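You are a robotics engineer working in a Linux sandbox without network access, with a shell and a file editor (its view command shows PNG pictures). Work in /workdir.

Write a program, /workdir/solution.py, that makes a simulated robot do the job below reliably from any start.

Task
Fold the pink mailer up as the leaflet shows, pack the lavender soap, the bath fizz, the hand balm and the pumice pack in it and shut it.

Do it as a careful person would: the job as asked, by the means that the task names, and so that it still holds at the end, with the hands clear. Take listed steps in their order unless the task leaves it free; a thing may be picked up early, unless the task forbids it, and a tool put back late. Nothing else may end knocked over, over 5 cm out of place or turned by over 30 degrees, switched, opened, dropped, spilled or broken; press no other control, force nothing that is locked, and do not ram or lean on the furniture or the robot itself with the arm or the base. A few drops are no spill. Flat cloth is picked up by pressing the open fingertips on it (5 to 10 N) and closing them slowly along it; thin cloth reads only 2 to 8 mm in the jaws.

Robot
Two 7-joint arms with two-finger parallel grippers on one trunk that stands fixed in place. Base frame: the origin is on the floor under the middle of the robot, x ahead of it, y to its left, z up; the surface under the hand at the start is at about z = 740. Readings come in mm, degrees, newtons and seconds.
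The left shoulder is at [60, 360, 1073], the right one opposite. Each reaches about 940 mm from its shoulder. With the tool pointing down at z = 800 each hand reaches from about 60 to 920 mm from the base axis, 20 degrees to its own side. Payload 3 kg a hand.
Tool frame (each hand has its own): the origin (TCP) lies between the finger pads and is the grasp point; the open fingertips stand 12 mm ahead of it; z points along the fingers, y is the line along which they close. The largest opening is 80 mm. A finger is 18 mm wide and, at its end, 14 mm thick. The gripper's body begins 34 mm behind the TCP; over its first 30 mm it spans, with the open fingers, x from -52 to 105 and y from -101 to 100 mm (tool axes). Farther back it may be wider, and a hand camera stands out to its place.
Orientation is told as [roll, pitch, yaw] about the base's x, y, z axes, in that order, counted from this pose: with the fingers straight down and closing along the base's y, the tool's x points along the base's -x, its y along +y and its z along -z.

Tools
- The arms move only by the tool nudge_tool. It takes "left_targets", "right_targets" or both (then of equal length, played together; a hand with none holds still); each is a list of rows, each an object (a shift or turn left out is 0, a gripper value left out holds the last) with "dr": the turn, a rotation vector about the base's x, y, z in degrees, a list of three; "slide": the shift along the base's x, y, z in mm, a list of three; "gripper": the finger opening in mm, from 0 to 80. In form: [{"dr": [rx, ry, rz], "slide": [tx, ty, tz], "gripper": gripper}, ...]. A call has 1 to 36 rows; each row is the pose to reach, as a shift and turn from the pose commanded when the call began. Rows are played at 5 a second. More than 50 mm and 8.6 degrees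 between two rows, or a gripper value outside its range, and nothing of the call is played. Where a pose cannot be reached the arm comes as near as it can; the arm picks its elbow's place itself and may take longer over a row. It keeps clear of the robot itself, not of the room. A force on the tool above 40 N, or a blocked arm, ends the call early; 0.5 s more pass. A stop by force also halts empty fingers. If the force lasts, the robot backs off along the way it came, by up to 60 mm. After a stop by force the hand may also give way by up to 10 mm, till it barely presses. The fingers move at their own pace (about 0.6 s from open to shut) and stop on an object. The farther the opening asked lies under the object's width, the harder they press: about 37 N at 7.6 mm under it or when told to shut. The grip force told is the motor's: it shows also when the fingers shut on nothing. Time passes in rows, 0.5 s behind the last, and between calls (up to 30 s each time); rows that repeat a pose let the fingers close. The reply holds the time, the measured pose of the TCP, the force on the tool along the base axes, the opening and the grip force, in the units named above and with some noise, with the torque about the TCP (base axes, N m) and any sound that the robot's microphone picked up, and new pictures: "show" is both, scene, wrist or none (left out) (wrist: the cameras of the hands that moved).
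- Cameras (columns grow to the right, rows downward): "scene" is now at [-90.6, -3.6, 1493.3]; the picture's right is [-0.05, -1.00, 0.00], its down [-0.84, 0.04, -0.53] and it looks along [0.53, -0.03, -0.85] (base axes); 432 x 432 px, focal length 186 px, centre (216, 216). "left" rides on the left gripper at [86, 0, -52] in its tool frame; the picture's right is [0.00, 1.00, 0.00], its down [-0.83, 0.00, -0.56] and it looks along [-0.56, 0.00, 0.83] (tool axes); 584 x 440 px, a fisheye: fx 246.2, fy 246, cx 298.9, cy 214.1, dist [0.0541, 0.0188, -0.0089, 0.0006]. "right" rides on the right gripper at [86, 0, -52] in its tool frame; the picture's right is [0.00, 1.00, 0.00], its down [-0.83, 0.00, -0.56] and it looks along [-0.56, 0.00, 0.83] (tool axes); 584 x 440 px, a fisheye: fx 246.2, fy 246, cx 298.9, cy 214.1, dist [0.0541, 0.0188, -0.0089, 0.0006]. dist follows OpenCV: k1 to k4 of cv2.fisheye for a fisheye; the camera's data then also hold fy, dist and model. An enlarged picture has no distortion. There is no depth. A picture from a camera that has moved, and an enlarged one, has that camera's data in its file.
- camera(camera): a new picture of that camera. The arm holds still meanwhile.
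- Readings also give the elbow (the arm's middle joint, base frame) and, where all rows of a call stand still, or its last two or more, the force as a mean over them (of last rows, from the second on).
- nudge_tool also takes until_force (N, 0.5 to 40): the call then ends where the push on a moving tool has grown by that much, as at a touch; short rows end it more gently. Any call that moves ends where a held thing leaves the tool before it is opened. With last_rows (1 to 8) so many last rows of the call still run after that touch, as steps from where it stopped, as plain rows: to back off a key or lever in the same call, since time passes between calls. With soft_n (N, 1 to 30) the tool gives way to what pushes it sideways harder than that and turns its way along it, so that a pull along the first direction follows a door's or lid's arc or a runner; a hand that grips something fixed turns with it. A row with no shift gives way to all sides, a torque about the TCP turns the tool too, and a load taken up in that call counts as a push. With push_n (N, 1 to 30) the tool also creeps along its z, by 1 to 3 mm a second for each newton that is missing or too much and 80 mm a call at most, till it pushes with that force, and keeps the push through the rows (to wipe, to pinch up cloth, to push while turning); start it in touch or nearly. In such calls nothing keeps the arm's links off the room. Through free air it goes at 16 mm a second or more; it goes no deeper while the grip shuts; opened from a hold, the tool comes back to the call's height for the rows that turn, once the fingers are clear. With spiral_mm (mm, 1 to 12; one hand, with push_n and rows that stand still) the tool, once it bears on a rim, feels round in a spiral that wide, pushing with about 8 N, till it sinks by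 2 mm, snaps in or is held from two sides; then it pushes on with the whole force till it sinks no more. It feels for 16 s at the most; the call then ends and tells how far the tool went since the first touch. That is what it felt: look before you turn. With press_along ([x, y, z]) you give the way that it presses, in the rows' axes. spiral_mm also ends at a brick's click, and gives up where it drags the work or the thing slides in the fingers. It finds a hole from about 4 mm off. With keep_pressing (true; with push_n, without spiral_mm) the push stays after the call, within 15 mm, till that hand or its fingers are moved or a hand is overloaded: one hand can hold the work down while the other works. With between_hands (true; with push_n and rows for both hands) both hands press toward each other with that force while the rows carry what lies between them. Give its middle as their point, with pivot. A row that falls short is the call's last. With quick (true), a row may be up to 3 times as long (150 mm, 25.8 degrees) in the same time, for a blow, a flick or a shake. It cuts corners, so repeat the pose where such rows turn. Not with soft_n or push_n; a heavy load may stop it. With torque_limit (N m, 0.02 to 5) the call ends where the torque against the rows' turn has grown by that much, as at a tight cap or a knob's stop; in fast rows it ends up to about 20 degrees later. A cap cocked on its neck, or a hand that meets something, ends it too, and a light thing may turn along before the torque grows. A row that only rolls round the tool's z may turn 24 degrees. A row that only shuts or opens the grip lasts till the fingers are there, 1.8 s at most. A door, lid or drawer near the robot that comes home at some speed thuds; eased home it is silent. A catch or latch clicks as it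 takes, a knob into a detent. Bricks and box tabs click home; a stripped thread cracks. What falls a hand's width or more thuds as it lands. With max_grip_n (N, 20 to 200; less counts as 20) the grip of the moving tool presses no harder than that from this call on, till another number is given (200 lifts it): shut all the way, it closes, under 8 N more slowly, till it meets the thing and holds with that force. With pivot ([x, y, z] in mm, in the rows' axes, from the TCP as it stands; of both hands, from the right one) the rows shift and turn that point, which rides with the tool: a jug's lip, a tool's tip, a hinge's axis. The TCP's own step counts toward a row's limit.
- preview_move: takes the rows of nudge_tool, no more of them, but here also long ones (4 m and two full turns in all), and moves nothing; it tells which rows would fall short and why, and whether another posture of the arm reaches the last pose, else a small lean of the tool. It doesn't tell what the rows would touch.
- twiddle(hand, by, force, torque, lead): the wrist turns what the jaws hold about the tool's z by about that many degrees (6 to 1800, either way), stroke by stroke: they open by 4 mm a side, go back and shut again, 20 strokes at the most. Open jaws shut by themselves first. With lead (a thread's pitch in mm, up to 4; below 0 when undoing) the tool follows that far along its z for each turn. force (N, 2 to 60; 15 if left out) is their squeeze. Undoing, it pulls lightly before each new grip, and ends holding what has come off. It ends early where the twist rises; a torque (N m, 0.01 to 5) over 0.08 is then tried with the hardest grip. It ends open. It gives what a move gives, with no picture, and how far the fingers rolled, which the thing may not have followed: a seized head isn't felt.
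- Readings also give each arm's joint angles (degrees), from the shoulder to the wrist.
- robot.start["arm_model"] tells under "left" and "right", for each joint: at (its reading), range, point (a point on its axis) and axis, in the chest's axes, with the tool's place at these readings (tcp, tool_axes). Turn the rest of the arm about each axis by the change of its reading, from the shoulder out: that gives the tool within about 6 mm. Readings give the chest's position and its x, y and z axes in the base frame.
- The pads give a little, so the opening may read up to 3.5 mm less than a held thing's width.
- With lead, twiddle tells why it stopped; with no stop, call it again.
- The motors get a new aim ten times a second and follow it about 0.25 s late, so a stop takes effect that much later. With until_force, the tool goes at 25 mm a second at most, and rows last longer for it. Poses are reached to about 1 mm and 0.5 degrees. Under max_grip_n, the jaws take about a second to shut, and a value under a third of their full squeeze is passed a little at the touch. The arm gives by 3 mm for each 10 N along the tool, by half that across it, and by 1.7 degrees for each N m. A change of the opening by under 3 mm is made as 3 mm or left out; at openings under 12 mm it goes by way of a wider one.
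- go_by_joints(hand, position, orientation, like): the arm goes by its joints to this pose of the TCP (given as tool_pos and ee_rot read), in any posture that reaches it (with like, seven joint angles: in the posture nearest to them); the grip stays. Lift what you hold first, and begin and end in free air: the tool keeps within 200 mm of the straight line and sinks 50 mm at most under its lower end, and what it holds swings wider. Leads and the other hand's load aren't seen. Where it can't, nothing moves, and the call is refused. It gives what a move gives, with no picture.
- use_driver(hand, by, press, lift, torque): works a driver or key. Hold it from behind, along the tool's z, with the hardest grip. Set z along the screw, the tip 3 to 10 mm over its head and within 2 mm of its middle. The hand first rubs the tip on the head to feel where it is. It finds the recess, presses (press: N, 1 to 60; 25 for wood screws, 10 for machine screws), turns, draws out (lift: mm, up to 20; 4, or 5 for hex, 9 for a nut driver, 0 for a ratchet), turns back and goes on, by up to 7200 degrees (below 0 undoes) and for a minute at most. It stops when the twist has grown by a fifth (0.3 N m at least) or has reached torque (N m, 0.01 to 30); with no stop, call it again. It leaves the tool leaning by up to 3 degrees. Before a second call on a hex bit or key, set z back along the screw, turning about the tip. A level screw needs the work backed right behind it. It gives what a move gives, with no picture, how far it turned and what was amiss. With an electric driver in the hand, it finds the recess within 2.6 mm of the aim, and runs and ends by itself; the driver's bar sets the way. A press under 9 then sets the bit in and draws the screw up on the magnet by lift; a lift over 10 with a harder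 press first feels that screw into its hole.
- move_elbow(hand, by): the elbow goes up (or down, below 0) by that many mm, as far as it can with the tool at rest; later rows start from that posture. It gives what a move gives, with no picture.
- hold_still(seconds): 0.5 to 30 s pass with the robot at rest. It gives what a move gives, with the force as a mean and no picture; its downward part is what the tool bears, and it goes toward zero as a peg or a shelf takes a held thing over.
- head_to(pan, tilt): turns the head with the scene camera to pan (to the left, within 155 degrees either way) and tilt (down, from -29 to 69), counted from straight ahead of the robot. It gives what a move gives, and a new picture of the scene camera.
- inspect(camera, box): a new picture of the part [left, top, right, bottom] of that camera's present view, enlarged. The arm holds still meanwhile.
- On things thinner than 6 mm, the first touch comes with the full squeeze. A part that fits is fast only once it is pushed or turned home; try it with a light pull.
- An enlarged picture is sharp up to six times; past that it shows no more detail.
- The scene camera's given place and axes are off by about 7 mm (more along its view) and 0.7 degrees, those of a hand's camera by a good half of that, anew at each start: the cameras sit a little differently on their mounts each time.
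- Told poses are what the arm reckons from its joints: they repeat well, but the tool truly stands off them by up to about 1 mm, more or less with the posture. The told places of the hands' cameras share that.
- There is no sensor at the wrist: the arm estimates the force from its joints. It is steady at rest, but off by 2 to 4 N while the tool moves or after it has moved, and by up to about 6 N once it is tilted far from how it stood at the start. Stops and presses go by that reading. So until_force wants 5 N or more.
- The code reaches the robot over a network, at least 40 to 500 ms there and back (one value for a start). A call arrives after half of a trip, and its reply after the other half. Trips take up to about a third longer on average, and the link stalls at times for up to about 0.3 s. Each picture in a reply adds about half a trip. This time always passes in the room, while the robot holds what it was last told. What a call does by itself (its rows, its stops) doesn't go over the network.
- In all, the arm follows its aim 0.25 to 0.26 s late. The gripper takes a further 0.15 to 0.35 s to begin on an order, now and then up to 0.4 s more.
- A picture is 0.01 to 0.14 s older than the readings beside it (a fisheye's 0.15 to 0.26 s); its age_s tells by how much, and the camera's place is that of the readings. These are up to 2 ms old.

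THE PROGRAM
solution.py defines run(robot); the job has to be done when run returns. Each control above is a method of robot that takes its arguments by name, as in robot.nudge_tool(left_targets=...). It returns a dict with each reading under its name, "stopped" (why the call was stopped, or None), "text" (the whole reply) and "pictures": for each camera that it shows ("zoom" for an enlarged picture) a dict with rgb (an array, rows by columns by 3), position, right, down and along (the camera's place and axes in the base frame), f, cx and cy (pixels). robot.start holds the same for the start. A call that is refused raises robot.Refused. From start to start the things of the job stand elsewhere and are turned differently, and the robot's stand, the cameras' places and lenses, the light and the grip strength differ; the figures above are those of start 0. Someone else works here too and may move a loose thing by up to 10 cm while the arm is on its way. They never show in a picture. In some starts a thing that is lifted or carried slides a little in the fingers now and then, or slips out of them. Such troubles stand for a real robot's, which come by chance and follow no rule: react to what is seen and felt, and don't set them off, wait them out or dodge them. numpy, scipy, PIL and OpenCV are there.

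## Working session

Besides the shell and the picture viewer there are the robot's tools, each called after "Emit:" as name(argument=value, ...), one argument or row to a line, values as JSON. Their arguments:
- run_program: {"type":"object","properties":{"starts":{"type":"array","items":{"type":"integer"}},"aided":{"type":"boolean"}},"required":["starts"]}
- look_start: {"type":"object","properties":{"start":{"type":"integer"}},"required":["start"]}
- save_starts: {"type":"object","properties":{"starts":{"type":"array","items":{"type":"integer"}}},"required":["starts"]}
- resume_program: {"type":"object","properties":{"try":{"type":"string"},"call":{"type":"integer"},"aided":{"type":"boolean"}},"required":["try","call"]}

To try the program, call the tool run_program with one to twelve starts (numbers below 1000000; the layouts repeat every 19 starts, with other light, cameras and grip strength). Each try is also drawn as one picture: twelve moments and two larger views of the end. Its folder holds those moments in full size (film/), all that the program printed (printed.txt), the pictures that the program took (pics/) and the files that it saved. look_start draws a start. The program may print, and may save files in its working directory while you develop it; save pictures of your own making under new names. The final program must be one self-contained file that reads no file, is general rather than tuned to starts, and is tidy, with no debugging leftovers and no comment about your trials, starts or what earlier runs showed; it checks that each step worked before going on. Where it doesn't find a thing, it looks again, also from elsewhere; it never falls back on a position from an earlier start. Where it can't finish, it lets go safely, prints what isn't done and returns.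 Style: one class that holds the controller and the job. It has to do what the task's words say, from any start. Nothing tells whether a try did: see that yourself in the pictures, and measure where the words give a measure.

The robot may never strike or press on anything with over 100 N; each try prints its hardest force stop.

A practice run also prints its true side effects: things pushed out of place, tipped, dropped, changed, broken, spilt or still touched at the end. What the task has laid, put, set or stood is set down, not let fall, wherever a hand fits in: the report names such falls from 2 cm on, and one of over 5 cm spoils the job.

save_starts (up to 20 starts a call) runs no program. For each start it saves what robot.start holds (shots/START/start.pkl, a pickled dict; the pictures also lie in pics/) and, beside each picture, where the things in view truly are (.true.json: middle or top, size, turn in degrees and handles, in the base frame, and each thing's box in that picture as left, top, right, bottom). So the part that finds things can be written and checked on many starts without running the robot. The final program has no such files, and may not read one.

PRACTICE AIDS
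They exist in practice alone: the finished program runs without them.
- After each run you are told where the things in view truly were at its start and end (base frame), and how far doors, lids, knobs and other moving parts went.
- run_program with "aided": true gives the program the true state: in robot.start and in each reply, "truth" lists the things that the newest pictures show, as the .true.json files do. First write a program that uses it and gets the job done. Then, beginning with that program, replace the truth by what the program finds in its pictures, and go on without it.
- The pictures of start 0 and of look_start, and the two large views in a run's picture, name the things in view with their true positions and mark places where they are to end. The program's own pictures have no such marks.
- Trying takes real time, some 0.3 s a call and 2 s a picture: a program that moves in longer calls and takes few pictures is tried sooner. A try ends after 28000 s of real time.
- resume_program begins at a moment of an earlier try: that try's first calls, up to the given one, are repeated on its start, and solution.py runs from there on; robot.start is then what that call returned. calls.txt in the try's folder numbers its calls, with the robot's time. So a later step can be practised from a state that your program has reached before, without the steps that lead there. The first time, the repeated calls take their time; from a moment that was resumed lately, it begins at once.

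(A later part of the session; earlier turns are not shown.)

```bash
cd /workdir; cat src/a_head.py src/b_move.py
```

```text
"""Folds the pink mailer, packs the four gifts into it and shuts it.

Lengths are in mm, angles in degrees. The mailer's frame has its origin on the table under the
middle of the base, X along the front wall and Y toward the lid. Most steps are written for one
side and mirrored in X for the other.
"""
import itertools
import re
from functools import partial

import cv2
import numpy as np
from scipy.ndimage import maximum_filter1d
from scipy.spatial.transform import Rotation

TABLE = 740.0
HALF = 1.4  # half the card's thickness
SIDE = {'left': 1, 'right': -1}
SHOULDER = np.array([60, 360])
X_AXIS, Y_AXIS, UP = np.eye(3)
DOWN = np.diag([-1.0, 1.0, -1.0])
MIRROR_X, MIRROR_Y = np.diag([-1.0, 1, 1, 1]), np.diag([1.0, -1, 1, 1])

# name: length, width, hue and least strength of its colour against the table's
GIFTS = {'lavender soap': (70, 44, 76, .36), 'bath fizz': (62, 40, 168, .3),
         'hand balm': (72, 30, -87, .28), 'pumice pack': (60, 36, -155, .2)}
GIFT_HEIGHT = 18
# name: X of its place in the box, and its layer
SLOTS = {'lavender soap': (-34, 0), 'bath fizz': (34, 0), 'hand balm': (-34, 1), 'pumice pack': (34, 1)}

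# x, y (to the hand's own side), height and inward turn of the places to look from; the first is home.
LOOKOUTS = [(430, 330, 280, 0), (430, 330, 260, 90), (500, 470, 260, 0), (400, 200, 300, 0)]
HOME_POSTURE = [5, -25, 0, 148, 0, 57, 5]
ELBOW_OUT = [0, 20, 40, 138, 45, 18, -95]  # keeps the holding wrist clear of the working one

# A camera's error: shift (mm) and turn (mrad) in its own axes, and how far pink bleeds over an edge (px).
MOUNT_DOUBT = {'scene': (6, 6, 11, 10, 10, 10, .5), 'left': (4, 4, 6, 6, 6, 6, .5), 'right': (4, 4, 6, 6, 6, 6, .5)}
WOBBLE = {'scene': (0, 0, 0, .1, .1, 0, .1), 'left': (.4, .4, .4, 2, 2, 2, .15), 'right': (.4, .4, .4, 2, 2, 2, .15)}


def sin(a):
    return np.sin(np.radians(a))


def cos(a):
    return np.cos(np.radians(a))


def wrap(a):
    return (a + 180) % 360 - 180


def unit(v):
    v = np.asarray(v, float)
    return v / (np.linalg.norm(v, axis=-1, keepdims=True) + 1e-12)


def turn(axis, angle):
    return Rotation.from_rotvec(unit(axis) * angle, degrees=True).as_matrix()


def frame(position=(0, 0, 0), axes=np.eye(3)):
    M = np.eye(4)
    M[:3, 3], M[:3, :3] = position, axes
    return M


def about(point, axis, angle):
    R = turn(axis, angle)
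    return frame(point - R @ np.asarray(point, float), R)


def on_table(x, y, yaw):
    return frame((x, y, TABLE), turn(UP, yaw))


def moved(M, points):
    return np.asarray(points, float) @ M[:3, :3].T + M[:3, 3]


def upright(x, y, height, yaw=0, lean=0):
    """The tool pointing down, its fingertips this high over the table; it may lean away from its camera."""
    return frame((x, y, TABLE + height), turn(UP, yaw) @ turn(Y_AXIS, lean) @ DOWN) @ frame((0, 0, -12))


def elbow_room(x, y, yaw):
    """The lean that spares the arm folding up too tightly here, and the wrist's distance from the shoulder with it."""
    out, way = np.array([x, y]) - SHOULDER * (1, np.sign(y)), np.array([cos(yaw), sin(yaw)])
    lean = np.copysign(np.clip((350 - np.linalg.norm(out)) / 3, 0, 25), out @ way)
    return lean, np.linalg.norm(out + 219 * sin(lean) * way)


def pointing(target, way=-UP, camera=-Y_AXIS, spot=(0, 0, 12)):
    """The tool with a spot of its own at the target, its fingers along the way, its camera to that side."""
    z = unit(way)
    x = unit(camera - z * (z @ camera))
    axes = np.c_[x, np.cross(z, x), z]
    return frame(target - axes @ spot, axes)


def leaning(x, y, z, tilt, facing=1, spot=(-7.5, 0, 11.5)):
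    """The fingers' edge at a point, set to push along Y (or against it), the hand leaning back from it."""
    return pointing((x, y, z), (0, facing * sin(tilt), -cos(tilt)), -facing * Y_AXIS, spot)


def on_front(height, angle=90, x=-70):
    """The fingers astride the front wall, which stands at this angle."""
    return about((0, -51.6, HALF), X_AXIS, 90 - angle) @ pointing((x, -51.6, height), camera=-X_AXIS)


def on_lid(back, lid, out=0, down=0):
    """The fingers astride the lid's corner between tuck and wing, or this far out from it."""
    way = np.array([cos(37), -sin(37), 0])
    return (frame(-down * UP) @ about((0, 51.6, HALF), X_AXIS, back) @ about((0, 109.4, HALF), X_AXIS, lid)
            @ pointing((-72, 195, HALF) - out * way, way, np.cross(way, UP)))


def on_wing(x, y, z=124):
    """The fingers reaching in from the mailer's end, to either side of the upright lid."""
    return pointing((x, y, z), (-cos(20), 0, -sin(20)), -UP)


def one_finger(x, y, z, tilt=0):
    """The inner finger of the wide open hand at a point."""
    return pointing((x, y, z), (0, sin(tilt), -cos(tilt)), spot=(0, 47, 12))


def ear_sweep(wall, height, tilt, stations):
    """One finger pushing the ear of the front (-1) or back (1) wall through these angles, at these radii."""
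    poses = []
    for angle, radius in stations:
        normal = np.array([-sin(angle), cos(angle)])
        x, y = radius * np.array([cos(angle), sin(angle)]) - HALF * normal - np.clip(4 * normal, -1, 1) * (7, 9)
        poses.append(one_finger(94.9 + x, wall * (51.6 - y), height, tilt))
    return poses


def at_side(x, z, tilt=0, gap=0, thick=14):
    """The inner finger's tip, or its outer face, at a point of the side flap, and the opening to go with it."""
    return pointing((x, -10, z), (-sin(tilt), 0, -cos(tilt)), spot=(0, gap / 2 + thick, 12)), gap


def blend(start, end, hand, count):
    """Poses from start to end, with the wrist turning the way that keeps it within its range."""
    ends, middle = [], -85 * SIDE[hand]
    for M in (start, end):
        axis = np.cross(-UP, M[:3, 2])
        lean = unit(axis) * np.arctan2(np.linalg.norm(axis), -M[2, 2])
        level = Rotation.from_rotvec(-lean).as_matrix() @ M[:3, :3] @ DOWN
        ends.append([*M[:3, 3], *lean, middle + wrap(np.degrees(np.arctan2(level[1, 0], level[0, 0])) - middle)])
    return [frame(v[:3], Rotation.from_rotvec(v[3:6]).as_matrix() @ turn(UP, v[6]) @ DOWN)
            for v in np.linspace(*ends, count + 1)[1:]]


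def difference(start, end):
    """The shift and the turn (a rotation vector) from one pose to another."""
    return end[:3, 3] - start[:3, 3], Rotation.from_matrix(end[:3, :3] @ start[:3, :3].T).as_rotvec(degrees=True)


def rows_needed(start, end, hand, step):
    poses = [start] + blend(start, end, hand, 8)
    shift, angle = np.max([np.linalg.norm(difference(a, b), axis=1) for a, b in zip(poses, poses[1:])], 0)
    return int(np.ceil(max(8 * shift / step, angle, 1) - 1e-6))


def need(condition, trouble):
    if not condition:
        raise RuntimeError(trouble)


def blank():
    """The flat card. name: (parent, outline, kinds of its edges); the first edge is the panel's hinge.

    An edge is a fold (f), a cut (c), a cut with a notch or tab in its middle (n), or never seen (-).
    """
    half = {
        'outer': ('base', [(98.3, 53.7), (98.3, -53.7), (156.3, -53.7), (156.3, 53.7)], 'fcfc'),
        'top': ('outer*', [(156.3, 51), (156.3, -51), (163, -51), (163, 51)], 'f-f-'),
        'inner': ('top*', [(163, 49.3), (163, -49.3), (220.7, -46.7), (220.7, 46.7)], 'fcnc'),
        'front ear': ('front', [(94.9, -55.5), (94.9, -108.4), (118.5, -106.1), (143.5, -91.8), (143.5, -55.5)], 'fcccc'),
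        'back ear': ('back', [(94.9, 108.9), (94.9, 55.5), (143.5, 55.5), (143.5, 91.8), (118.5, 106.5)], 'fcccc'),
        'wing': ('lid', [(86.9, 204.3), (86.9, 113), (104, 117), (112, 123), (125, 137), (137, 155.5), (137, 186.9)],
                 'fcccccc')}
    panels = {
        'base': (None, [(98.3, 51.6), (-98.3, 51.6), (-98.3, -51.6), (98.3, -51.6)], '----'),
        'front': ('base', [(95.5, -51.6), (-95.5, -51.6), (-95.5, -109.9), (95.5, -109.9)], 'ffnf'),
        'back': ('base', [(-95.5, 51.6), (95.5, 51.6), (95.5, 109.4), (-95.5, 109.4)], 'ff-f'),
        'lid': ('back', [(-88, 109.4), (88, 109.4), (88, 209.1), (-88, 209.1)], 'ffff'),
        'tuck': ('lid', [(-83.7, 209.1), (83.7, 209.1), (83.7, 241), (80.7, 251.6), (72.7, 259.6), (62, 262.6),
                         (-62, 262.6), (-72.7, 259.6), (-80.7, 251.6), (-83.7, 241)], 'fccccccccc')}
    for name, (parent, outline, kinds) in half.items():
        panels[name + '+'] = parent.replace('*', '+'), outline, kinds
        outline = [(-x, y) for x, y in outline[1::-1] + outline[:1:-1]]
        panels[name + '-'] = parent.replace('*', '-'), outline, kinds[0] + kinds[:0:-1]
    return {name: (parent, np.c_[outline, np.full(len(outline), HALF)], kinds)
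            for name, (parent, outline, kinds) in panels.items()}


PANELS = blank()
NAMES = list(PANELS)


def edge_samples(step=7):
    """Points along the card's edges: panel number, place, direction of the edge, whether it is cut."""
    rows = []
    for k, (_, outline, kinds) in enumerate(PANELS.values()):
        for a, b, kind in zip(outline, np.roll(outline, -1, 0), kinds):
            length = np.linalg.norm(b - a)
            count = max(int(length / step), 1)
            rows += [(k, a + (b - a) * t, unit(b - a), kind != 'f') for t in (np.arange(count) + .5) / count
                     if kind != '-' and not (kind == 'n' and abs(t - .5) * length < 15)]
    return [np.array(column) for column in zip(*rows)]


EDGE_PANEL, EDGE_POINT, EDGE_WAY, EDGE_CUT = edge_samples()


def carried_by(name):
    """Numbers of the panels that turn with this panel's hinge."""
    return [NAMES.index(name)] + [k for child in NAMES if PANELS[child][0] == name for k in carried_by(child)]


def unfold(place, folds):
    """Each panel's move from the flat card to the base frame."""
    frames = {}
    for name, (parent, outline, _) in PANELS.items():
        frames[name] = frames[parent] if parent else on_table(*place)
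        if folds.get(name):
            frames[name] = frames[name] @ about(outline[0], outline[1] - outline[0], folds[name])
    return np.array(list(frames.values()))


def first_hit(frames, eye, points):
    """How far beyond each point the ray from the eye first meets the card."""
    nearest = np.full(len(points), np.inf)
    for M, (_, outline, _) in zip(frames, PANELS.values()):
        start, ray = (eye - M[:3, 3]) @ M[:3, :3], unit(points - eye) @ M[:3, :3]
        reach = (HALF - start[2]) / (ray[:, 2] + 1e-9)
        spot = start[:2] + reach[:, None] * ray[:, :2]
        normals = (np.roll(outline, -1, 0) - outline)[:, 1::-1] * [1, -1]
        inside = (spot @ normals.T <= (normals * outline[:, :2]).sum(1)).all(1) & (reach > 0)
        nearest = np.where(inside, np.minimum(nearest, reach), nearest)
    return nearest - np.linalg.norm(points - eye, axis=1)


def project(view, points):
    """Pixels of base-frame points; view['error'] is the camera's shift (mm) and turn (mrad) on its mount."""
    p = (points - view['position']) @ view['axes'].T - view['error'][:3]
    x, y, z = np.moveaxis(p + np.cross(view['error'][3:6] / 1000, p), -1, 0)
    if view.get('model') == 'fisheye':
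        radius = np.hypot(x, y) + 1e-9
        angle = np.minimum(np.arctan2(radius, z), 1.6)
        scale = angle * np.polyval([*view['dist'][::-1], 1], angle ** 2) / radius
    else:
        scale = 1 / np.maximum(z, 1)
    return np.stack([view['cx'] + view['f'] * x * scale, view['cy'] + view.get('fy', view['f']) * y * scale], -1) - .5


def eye_of(view):
    return view['position'] + view['error'][:3] @ view['axes']


def sample(image, pixels, outside=0):
    shape, pixels = pixels.shape[:-1], pixels.astype(np.float32).reshape(len(pixels), -1, 2)
    values = cv2.remap(image, pixels, None, cv2.INTER_LINEAR, borderValue=(outside,) * 4)
    return values.reshape(shape + image.shape[2:])


def plane(xs, ys, z=TABLE):
    return np.stack([*np.meshgrid(xs, ys, indexing='ij'), np.full((len(xs), len(ys)), z)], -1)


def chroma(rgb):
    logs = np.log(rgb.astype(np.float32) + 6)
    return np.stack([logs[..., 0] - logs[..., 1], logs[..., 2] - logs[..., 1], logs[..., 1]], -1)


def rays_of(view, pixels):
    """The inverse of project: the direction that each pixel looks in."""
    xy = (pixels + .5 - (view['cx'], view['cy'])) / (view['f'], view.get('fy', view['f']))
    radius = np.linalg.norm(xy, axis=1, keepdims=True)
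    angle = np.arctan(radius)
    if view.get('model') == 'fisheye':
        angles = np.linspace(0, 1.6, 161)
        angle = np.interp(radius, angles * np.polyval([*view['dist'][::-1], 1], angles ** 2), angles)
    rays = np.c_[unit(xy) * np.sin(angle), np.cos(angle)]
    return (rays - np.cross(view['error'][3:6] / 1000, rays)) @ view['axes']


class MailerPacker:
    def __init__(self, robot):
        self.robot, self.reply, self.clicks, self.held = robot, robot.start, 0, None
        self.aim = {hand: self.pose(hand) for hand in SIDE}
        self.mounts = {camera: np.zeros(7) for camera in MOUNT_DOUBT}
        self.trust = np.diag(1 / np.ravel(list(MOUNT_DOUBT.values())) ** 2)
        self.beige, self.gifts, self.picked_at = {}, {}, {}
        self.place, self.folds, self.doubt, self.other_shapes = np.zeros(3), {}, {}, []
        self.mirror(1)

    # Moving

    def pose(self, hand):
        rotation = Rotation.from_euler('xyz', self.reply[hand + '_ee_rot'], degrees=True)
        return frame(self.reply[hand + '_tool_pos'], rotation.as_matrix() @ DOWN)

    def play(self, paths, step=45, retries=2, **options):
        """Moves hands through their poses together; a pose may be paired with a finger opening.

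        Returns whether a touch that was asked for ended the move. The move goes on after a passing
        jolt, and after a fold has given way between moving fingers. Any other stop is an error.
        """
        rows = {hand: [(self.aim[hand], None)] for hand in paths}
        for stations in zip(*paths.values()):
            goals = {hand: goal if isinstance(goal, tuple) else (goal, rows[hand][-1][1])
                     for hand, goal in zip(paths, stations)}
            count = max(rows_needed(rows[hand][-1][0], goal, hand, step) for hand, (goal, _) in goals.items())
            for hand, (goal, opening) in goals.items():
                rows[hand] += [(pose, opening) for pose in blend(rows[hand][-1][0], goal, hand, count)]
        idle = {hand: [aim] for hand, aim in self.aim.items() if hand not in paths}
        for first in range(1, max(map(len, rows.values())), 36):
            stop = self.send({hand: rows[hand][first:first + 36] for hand in rows}, options)
            if stop:
                jolt = 'passed its limit' in stop and 'other arm' not in stop
                if 'as was asked' in stop or jolt and 'until_force' in options:
                    return True
                where = re.search(r'row (\d+) \((\w+) hand', stop)
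                need(where and retries, stop)
                rest = {hand: rows[hand][min(first + int(where[1]), len(rows[hand])) - 1:] for hand in rows}
                need(jolt or 'left the tool' in stop and where[2] in rest and rest[where[2]][0][1] is not None, stop)
                if idle:
                    self.play(idle, step=2, retries=0)
                return self.play(rest, step, retries - 1, **options)
        return False

    def send(self, rows, options):
        """Plays one call's rows, and returns why it was stopped, if it was."""
        targets = {hand + '_targets': [] for hand in rows}
        for hand in rows:
            for pose, opening in rows[hand]:
                slide, dr = np.round(difference(self.aim[hand], pose), 3).tolist()
                targets[hand + '_targets'].append(
                    dict(slide=slide, dr=dr, **({} if opening is None else {'gripper': float(opening)})))
        self.reply = self.robot.nudge_tool(**targets, **options)
        text = self.reply['text']
        self.clicks += text.count('click')
        stops = [line for line in text.splitlines() if 'commanded pose' in line]
        if stops or self.reply['stopped']:
            self.aim = {hand: self.pose(hand) for hand in SIDE}
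            return ' '.join(stops) or self.reply['stopped']
        short = [hand for hand in rows if hand + ' hand out of reach' in text]
        self.aim.update({hand: self.pose(hand) if hand in short else rows[hand][-1][0] for hand in rows})
        for hand in short:
            miss = np.linalg.norm(difference(self.aim[hand], rows[hand][-1][0]), axis=1)
            need(miss.max() < 8, f'the {hand} hand could not reach its pose')
        return None

    def mirror(self, sign):
        """Sets which hand holds the mailer from its -X end, and which one works on its +X end."""
        self.sign, self.end = sign, '+' if sign > 0 else '-'
        self.holder, self.worker = list(SIDE)[::sign]

    def mirrored(self, pose):
        return pose if self.sign > 0 else MIRROR_X @ pose @ MIRROR_Y

    def local(self, pose):
        return self.mirrored(np.linalg.inv(on_table(*self.place)) @ pose)

    def placed(self, pose):
        if isinstance(pose, tuple):
            return self.placed(pose[0]), pose[1]
        return on_table(*self.place) @ self.mirrored(pose)

    def together(self, paths, **options):
        """As play, for poses in the mailer's frame."""
        return self.play({hand: [self.placed(pose) for pose in path] for hand, path in paths.items()}, **options)

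    def slip(self, by):
        """Notes that the mailer has been pushed this far toward its lid."""
        self.place = self.place + by * np.array([-sin(self.place[2]), cos(self.place[2]), 0])

    def move(self, hand, *poses, **options):
        return self.together({hand: poses}, **options)

    def rise(self, hand, by, **options):
        return self.play({hand: [frame(by * UP) @ self.aim[hand]]}, **options)

    def grip(self, hand, opening, force=200):
        self.play({hand: [(self.aim[hand], opening)]}, max_grip_n=force)
        return self.reply[hand + '_width']

    def pinch(self, hand, what):
        need(1 < self.grip(hand, 0) < 7, f'the {what} is not between the fingers')
        self.held = what

    def tip_height(self, hand):
        return moved(self.pose(hand), (0, 0, 12))[2] - TABLE

    def touch(self, hand):
        """Lowers the hand till it touches something near the table, and returns whether it did."""
        for _ in range(3):
            touched = self.rise(hand, -6 - self.tip_height(hand), step=1.5, until_force=6)
            if self.tip_height(hand) < 9:
                break
        return touched

    def feel_table(self, hand):
        """Returns the height at which the fingertips meet the table, and leaves them just over it."""
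        floor = min(self.tip_height(hand), 1.8) if self.touch(hand) else .8
        self.rise(hand, floor + 1.5 - self.tip_height(hand))
        return floor

    def wait(self, seconds):
        self.reply = self.robot.hold_still(seconds=seconds)

    def swivel(self, hand):
        return abs(self.reply[hand + '_joint angles'][2])

    def elbow_up(self, hand):
        """Brings a swung-out elbow back on top, so that it doesn't flip backward when the arm draws in."""
        if self.swivel(hand) > 20:
            self.reply = self.robot.move_elbow(hand=hand, by=200)

    def stand(self, lookout, hands=SIDE):
        x, y, height, inward = lookout
        self.play({hand: [upright(x, y * SIDE[hand], height, -inward * SIDE[hand])] for hand in hands})

    def by_joints(self, hand, pose, posture):
        """Goes to a pose in a chosen posture, which rows alone would leave to chance."""
        angles = Rotation.from_matrix(pose[:3, :3] @ DOWN).as_euler('xyz', degrees=True)
        self.reply = self.robot.go_by_joints(hand=hand, position=pose[:3, 3].tolist(), orientation=angles.tolist(),
                                             like=posture)
        self.aim[hand] = self.pose(hand) if self.reply['stopped'] else pose
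        need(not self.reply['stopped'], self.reply['stopped'])

    def home(self, *hands):
        """Brings the hands home. An arm whose elbow has swung out goes by its joints, once it is clear."""
        x, y, height, _ = LOOKOUTS[0]
        goals = {hand: upright(x, y * SIDE[hand], height) for hand in hands or SIDE}
        try:
            self.play({hand: [blend(self.aim[hand], goal, hand, 3)[0] if self.swivel(hand) > 45 else goal]
                       for hand, goal in goals.items()})
        except RuntimeError as trouble:
            need('could not reach' in str(trouble), trouble)
        for hand, goal in goals.items():
            if self.swivel(hand) > 30 or not np.allclose(self.aim[hand], goal):
                self.by_joints(hand, goal, HOME_POSTURE)

    def let_go(self):
        """Puts back a gift that is still held, draws the opened hands back, and takes them up and home."""
        self.held = None
        for hand in (self.worker, self.holder):
            for _ in range(2):
                try:
                    place = self.picked_at.pop(hand, None)
                    if place is not None and self.reply[hand + '_width'] > 20:
                        self.rise(hand, 80 - self.tip_height(hand))
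                        self.play({hand: [frame(lift * UP) @ place for lift in (73, 13, 0)]})
                    if self.tip_height(hand) < 230:
                        self.grip(hand, min(self.reply[hand + '_width'] + 16, 80))
                        self.play({hand: [self.aim[hand] @ frame((0, 0, -55))]}, step=15)
                        self.play({hand: [frame((0, 25 * SIDE[hand], 240 - self.tip_height(hand))) @ self.aim[hand]]})
                    self.home(hand)
                    break
                except (RuntimeError, self.robot.Refused):
                    continue
```

```bash
cd /workdir; cat src/d_job.py | sed -n 1,320p
```

```text
    # The gifts

    def best_grip(self, name, quarters=range(4)):
        """Of the ways to take a gift, the clearest of the leaflet and the other gifts: merit, yaw, width."""
        x, y, yaw = self.gifts[name]
        side, grips = 1 if y > 0 else -1, []
        for quarter in quarters:
            angle, width = wrap(yaw + 90 * quarter + 50 * side) - 50 * side, GIFTS[name][1 - quarter % 2]
            M = on_table(x, y, angle)
            body = moved(M, [(-115, 0, 0), (55, 0, 0), *itertools.product((-28, 28), (-103, 103), (0,))])
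            fingers = moved(M, list(itertools.product((-9, 9), (-width / 2 - 26, width / 2 + 26), (0,))))
            gaps = [(np.abs(moved(np.linalg.inv(on_table(*place)), fingers)[:, :2]) - np.divide(GIFTS[other][:2], 2))
                    .max(1).min() for other, place in self.gifts.items() if other != name]
            if -170 < angle * side < 72:
                clearance = min(self.room(body).min(), 15) + 3 * min([3, *gaps])
                strain = abs(angle + 20 * side) / 40 + max(300 - elbow_room(x, y, angle)[1], 0)
                grips.append((clearance - strain - 14 * (quarter % 2), angle, width))
        return max(grips)

    def pick(self, name, quarters, offset=0):
        """Lifts a gift a little, held this far from its middle toward the camera; returns hand, yaw and width."""
        hand = 'left' if self.gifts[name][1] > 0 else 'right'
        _, yaw, width = self.best_grip(name, quarters)
        x, y, lie = self.gifts.pop(name)
        lean, _ = elbow_room(x, y, yaw)
        self.play({hand: [(upright(min(x, 600), y, 130, yaw, lean), min(width + 20, 80)), upright(x, y, 90, yaw, lean)]})
        found = self.spot([self.snap(hand)], name)
        need(found is not None and np.linalg.norm(found[:2] - (x, y)) < 25, f'the {name} is no longer there')
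        twist = wrap(2 * (found[2] - lie)) / 2
        need(abs(twist) < 15, f'the {name} has been turned')
        yaw += twist
        taking = upright(*found[:2] - offset * np.array([cos(yaw), sin(yaw)]), 7 + abs(lean) / 15, yaw, lean)
        self.play({hand: [frame(25 * UP) @ taking]})
        need(not self.play({hand: [taking]}, step=5, until_force=10), 'the fingers met something')
        need(abs(self.grip(hand, 0, force=20) - width) < 5, f'the {name} is not between the fingers')
        self.picked_at[hand] = taking
        self.rise(hand, 28)
        return hand, yaw, width

    def release(self, hand, by):
        del self.picked_at[hand]
        self.grip(hand, min(self.reply[hand + '_width'] + by, 80))

    def set_aside(self, name):
        """Moves a gift well to the side, where it lies lengthwise and within easy reach."""
        hand, yaw, width = self.pick(name, range(4))
        spots = [(x, 470 * SIDE[hand]) for x in (520, 615, 425, 710) if x > self.edge + 60]
        x, y = max(spots, key=lambda spot: min([92, *(np.linalg.norm(gift[:2] - spot) for gift in self.gifts.values())]))
        start, spin = self.picked_at[hand], (0 if width == GIFTS[name][1] else -90 * SIDE[hand]) - yaw
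        a, b, _ = moved(start, (0, 0, 12))

        def carried(x, y, lift, spin):
            return frame((x - a, y - b, lift)) @ about((a, b, 0), UP, spin) @ start

        self.play({hand: [carried(min(a, x + 50), (b + y) / 2, 28, spin / 2),
                          *(carried(x, y, lift, spin) for lift in (28, 8, 0))]})
        self.release(hand, 18)
        self.rise(hand, 83)
        self.gifts[name] = np.array([x, y, 0.])

    def clear_table(self):
        """Gets the gifts out of the way of the card and the hands."""
        self.find_gifts(*GIFTS)
        waiting = [name for name, (x, y, _) in self.gifts.items()
                   if x < 410 or abs(y) < 400 or abs(y - self.place[1]) < 320]
        while waiting:
            name = max(waiting, key=lambda name: min(self.best_grip(name)[0], 18))
            waiting.remove(name)
            self.set_aside(name)
        self.home()
        self.look(learn=True)

    def packed(self, name):
        """Whether the last look saw this gift inside the box."""
        inside = plane(np.arange(-85, 86, 3), np.arange(-45, 46, 3), GIFT_HEIGHT * (1 + SLOTS[name][1]))
        inside = moved(on_table(*self.place), inside)
        area = max(sample(self.coloured(view, name), project(view, inside)).sum() * 9 for view in self.views)
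        return area > .25 * GIFTS[name][0] * GIFTS[name][1]

    def pack(self, name):
        if name not in self.gifts:
            if self.packed(name):
                return
            self.find_gifts(name)
        if elbow_room(*self.gifts[name])[0]:
            self.set_aside(name)
        hand, *_ = self.pick(name, (0, 2), offset=9)
        self.mirror(SIDE[hand])
        x, height = SLOTS[name][0] * self.sign, (16, 29)[SLOTS[name][1]]
        self.move(hand, *map(pointing, [(-250, -25, 35), (-150, -22, 36), (-140, -20, 78), (x, -14, 78), (x, -5, height + 14)]))
        self.move(hand, pointing((x, -4, height)), step=5, until_force=8)
        self.release(hand, 7)
        self.move(hand, *map(pointing, [(x, -6, height + 15), (x, -20, 85), (-200, -25, 110)]))
        self.home(hand)
        self.look()
        need(self.packed(name), f'the {name} is not in the box')

    # The flat card

    def take_stock(self):
        self.home()
        self.scene = self.view('scene', self.robot.head_to(pan=0, tilt=52)['pictures']['scene'])
        self.survey()
        self.look(learn=True)
        self.stand(LOOKOUTS[1])
        self.glance(learn=True)
        self.home()

    def route(self):
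        """The mirror sign and the places by which the card gets before the robot, its lid to one side."""
        rim = np.array([(sign * x, y, 0) for sign in (1, -1) for x, y in (
            (224, 9), (221, 47), (160, 150), (143, 92), (137, 188), (84, 245), (66, 263), (20, 263),
            (143, -92), (118, -106), (50, -109))])
        best = -np.inf
        for sign, nearer, dx, dy, early in itertools.product(
                (1, -1), (0, 20, 40, 55), (0, -30, -60, -90, 30), (0, -60, 60), (0, -.3, .3, -.5)):
            spin = wrap(90 - 90 * sign - self.place[2])
            if abs(spin) > 125:
                continue
            goal = np.array([max(self.edge + 135, 455) - nearer, -70 * sign, self.place[2] + spin])
            middle = (self.place + goal) / 2 + (dx, dy, early * spin)
            path = np.r_[np.linspace(self.place, middle, 7), np.linspace(middle, goal, 7)[1:]]
            x, y, yaw = path[1:].T[..., None]
            xs, ys = x + cos(yaw) * rim[:, 0] - sin(yaw) * rim[:, 1], y + sin(yaw) * rim[:, 0] + cos(yaw) * rim[:, 1]
            clear = np.minimum(np.minimum(self.room(np.stack([xs, ys], -1)), xs - 160).min(1), 30)
            support = min((x - 45 * sin(yaw) - self.edge).min(), 80)
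            detour = abs(dx) + abs(dy) + 100 * abs(early) + nearer
            merit = clear.min() + clear.mean() + .5 * support - .15 * abs(spin) - .03 * detour
            if merit > best:
                best, chosen = merit, (sign, path)
        return chosen

    def lay_out(self):
        """Slides the card round with a fingertip in each of the notches beside the lid."""
        sign, path = self.route()
        way = 1 if sin(path[[0, -1], 2].mean()) > 0 else -1
        floor = dict.fromkeys(SIDE, 0)

        def notches(*stations):
            paths = {hand: [] for hand in SIDE}
            for hand, (place, height, gap) in itertools.product(SIDE, stations):
                M, end = on_table(*place), way * SIDE[hand]
                normals = np.array([[.502 * end, .865], [.839 * end, -.544]])
                tip = np.linalg.solve(normals, np.add((151.2, 30.3), gap) + np.abs(normals @ M[:2, :2].T) @ (9, 14))
                paths[hand].append((upright(*moved(M, (*tip, 0))[:2], floor[hand] + height), 0))
            return paths

        self.play(notches((path[0], 100, 8)))
        self.glance(learn=True)
        path += np.linspace(self.place - path[0], 0, len(path))
        self.play(notches((path[0], 30, 8), (path[0], 7, 8)))
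        floor = {hand: self.feel_table(hand) for hand in SIDE}
        self.play(notches((path[0], 1.3, 8), (path[0], 1.3, 1.5)), step=3)
        self.play(notches(*((place, 1.3, 1.5) for place in path[1:])), step=11)
        self.play(notches((path[-1], 1.5, 5), (path[-1], 20, 8), (path[-1], 60, 8)))
        self.place = path[-1]
        self.home()
        self.look(learn=True)
        self.mirror(sign)
        need((np.abs(self.place - path[-1]) < (25, 30, 8)).all(), 'the card did not follow the fingers')

    # The walls

    @staticmethod
    def pressing(y, z, yaw=6):
        """The wide open hand bearing on the card from the lid's side."""
        return about((-10, y, 0), UP, yaw) @ leaning(-10, y, z, 26, -1, (0, 0, 12))

    @staticmethod
    def behind_front(angle, radius=47):
        """The fingers behind the front wall; as it goes over, the wrist leans away from the other one."""
        y, z = -51.6 - radius * cos(angle) - HALF * sin(angle), HALF + radius * sin(angle) - HALF * cos(angle)
        return about((48, y, z), Y_AXIS, np.interp(angle, (50, 95), (0, 16))) @ leaning(34, y, z, 38)

    def hold_down(self):
        need(self.touch(self.holder), 'the card was not felt')
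        self.rise(self.holder, -7)

    def prise_base(self):
        """Tips the base up by the card's front edge, with a fingertip that starts on the table."""
        def flank(y, z, tilt):
            return pointing((-28, y, z), (0, sin(tilt), -cos(tilt)), -X_AXIS, (0, 14, 12))

        def edge(angle, out=0):
            radius = np.interp(angle, (0, 25, 58), (156, 153, 143)) + out
            height = radius * sin(angle)
            return flank(51.6 - radius * cos(angle), floor + height, min(1.8 * height, 20 + .45 * height, 52))

        hand = self.worker
        self.move(hand, flank(-140, 90, 3), flank(-118, 8, 0))
        floor = self.feel_table(hand) - .1
        self.hold_down()
        self.move(hand, flank(-114, floor + 1, 0), flank(-113, floor, 0), edge(0), edge(0), step=4)
        self.move(hand, *map(edge, np.r_[0:5.1:.5, 6:28.1:1.5, 31:59:3]), step=8)
        self.move(hand, *(edge(angle, .4 * (58 - angle)) for angle in range(53, 22, -5)), flank(-150, 70, 30))
        self.slip(5)

    def get_under_front(self):
        """Creases the back hinge by tipping the base up, and lays the base down again with a finger under the front wall."""
        def beneath(angle):
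            return leaning(34, 51.6 - 134 * cos(angle), 134 * sin(angle), min(55, 25 + .9 * angle))

        holder, worker = self.holder, self.worker
        self.move(worker, (leaning(-28, -130, 170, 10), 0))
        self.by_joints(holder, self.placed(self.pressing(100, 185)), ELBOW_OUT)
        self.glance(learn=not self.folds)
        front, back = self.folds.get('front', 0), self.folds.get('back', 0)
        self.expect('base', 0)
        self.expect('front', 45, 50)
        self.expect('back', 50, 45)
        self.other_shapes = [{'base': (angle, 4), 'back': (angle, 4)} for angle in range(8, 41, 5)]
        self.move(holder, (self.pressing(66, 160), 80), self.pressing(70, 14))
        if back < 12 and front < 20:
            self.prise_base()
        else:
            self.hold_down()
        self.move(worker, leaning(34, -150, 70, 20), leaning(34, -130, 27, 35), leaning(34, -82, 27, 35))
        if front < 50:
            self.move(worker, *map(beneath, [*range(15, 56, 5), *range(50, 19, -5)]))
        self.move(holder, self.pressing(70, 14), self.pressing(70, 50), self.pressing(2, 60, 0), step=10)
        self.slip(3)
        self.together({holder: [self.pressing(3, 20, 0), self.pressing(4, -.3, 0)],
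                       worker: [self.behind_front(50, 44), self.behind_front(45, 44)]}, step=4, retries=0)
        self.slip(-2)

    def crease(self, hand, wall, least):
        """Feels for a wall that is folded far over, and presses it down hard, so that it will spring back to upright."""
        self.rise(hand, least - 4 - self.tip_height(hand), step=2, until_force=14)
        need(self.tip_height(hand) > least, f'the {wall} wall is not under the fingers')
        self.rise(hand, -12, step=3)

    def pin_front(self):
        """Folds the front wall far over, and pins the card to the table by it."""
        self.move(self.worker, *map(self.behind_front, [*range(45, 136, 10), 139]), step=5, retries=0)
        self.crease(self.worker, 'front', 26)
        self.move(self.holder, self.pressing(14, 20, 0), self.pressing(60, 100))
        self.elbow_up(self.holder)
        self.slip(2)

    def raise_back(self):
        """Lifts the lid from beneath, and folds the back wall far over.

        The hand lies low until its body has passed the tuck's edge, which would buckle the lid.
        """
        def finger(y, z, tilt):
            return leaning(32, y, z, tilt, -1)

        def behind(angle):
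            radius, tilt = np.interp(angle, (85, 131), (49, 53)), np.interp(angle, (85, 131), (38, 36))
            y, z = 51.6 + radius * cos(angle) + HALF * sin(angle), HALF + radius * sin(angle) - HALF * cos(angle)
            return finger(y, z, tilt)

        hand = self.holder
        self.move(hand, finger(200, 130, 26), (finger(300, 138, 28), 0), finger(295, 44, 28), finger(243, 39, 30))
        self.move(hand, finger(222, 96, 50), finger(190, 142, 56), finger(156, 170, 60), finger(120, 185, 62),
                  finger(88, 192, 64), step=15)
        self.move(hand, finger(80, 140, 64), finger(73, 94, 62), finger(77, 58, 42), behind(85), step=15)
        self.move(hand, *map(behind, (92, 100, 108, 116, 122, 127, 131)))
        self.crease(hand, 'back', 26)
        self.wait(5)
        self.move(hand, *map(behind, range(130, 69, -10)), finger(130, 70, 45), finger(220, 120, 30))

    def raise_walls(self):
        if self.folds.get('back', 0) < 50:
            self.get_under_front()
            self.pin_front()
            self.raise_back()
            self.expect('lid', -5, 15)
            self.move(self.worker, *map(self.behind_front, range(140, 69, -10)), leaning(20, -110, 100, 20))
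            self.slip(15)
            self.home()
            self.look()
        need(self.folds['front'] > 70 and self.folds['back'] > 50, 'the walls do not stand')

    def take_front(self):
        if self.held != 'front wall':
            angle = min(self.folds['front'], 87)
            self.move(self.holder, (frame(-25 * Y_AXIS) @ on_front(250, angle, -110), 34),
                      frame(-15 * Y_AXIS) @ on_front(125, angle), on_front(70, angle), on_front(27, angle))
            self.pinch(self.holder, 'front wall')

    def free_front(self):
        self.grip(self.holder, 36)
        self.held = None
        self.move(self.holder, on_front(115))

    def turn_round(self):
        """Carries the mailer by its front wall to the middle of the table, its lid away from the robot."""
        behind, spin = self.room([(680, y) for y in (-110, 0, 110)]).min(), wrap(-90 - self.place[2])
        goal = np.array([min(max(470, self.edge + 90), 470 + behind), 0, self.place[2] + spin])
        self.stand(LOOKOUTS[2], [self.worker])
        self.take_front()
        stations = [(self.place, 47), (self.place + .7 * spin * UP, 47), (goal, 47), (goal, 34), (goal, 26)]
        self.play({self.holder: [on_table(*place) @ self.mirrored(on_front(height)) for place, height in stations]})
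        self.place = goal
        self.expect('front', 88, 6)
        self.expect('back', self.folds['back'], 10)
        self.home(self.worker)
        self.glance()
        need((np.abs(self.place - goal) < (15, 15, 8)).all(), 'the mailer did not come along')

    # The sides

    def check_ear(self, name):
        self.glance()
        need(self.folds[name] > 60 or self.seen(name) < .4, f'the {name[:-1]} has sprung back')
        self.expect(name, 85, 6)

    def steady_front(self):
        if not self.held:
            self.take_front()
            self.glance()

    def push_ear(self, sweep):
        self.move(self.worker, *sweep, step=12)
        lag, _ = difference(self.pose(self.worker), self.aim[self.worker])
        need(np.linalg.norm(lag) < 6, 'the ear is jammed')

    def fold_front_ear(self):
```

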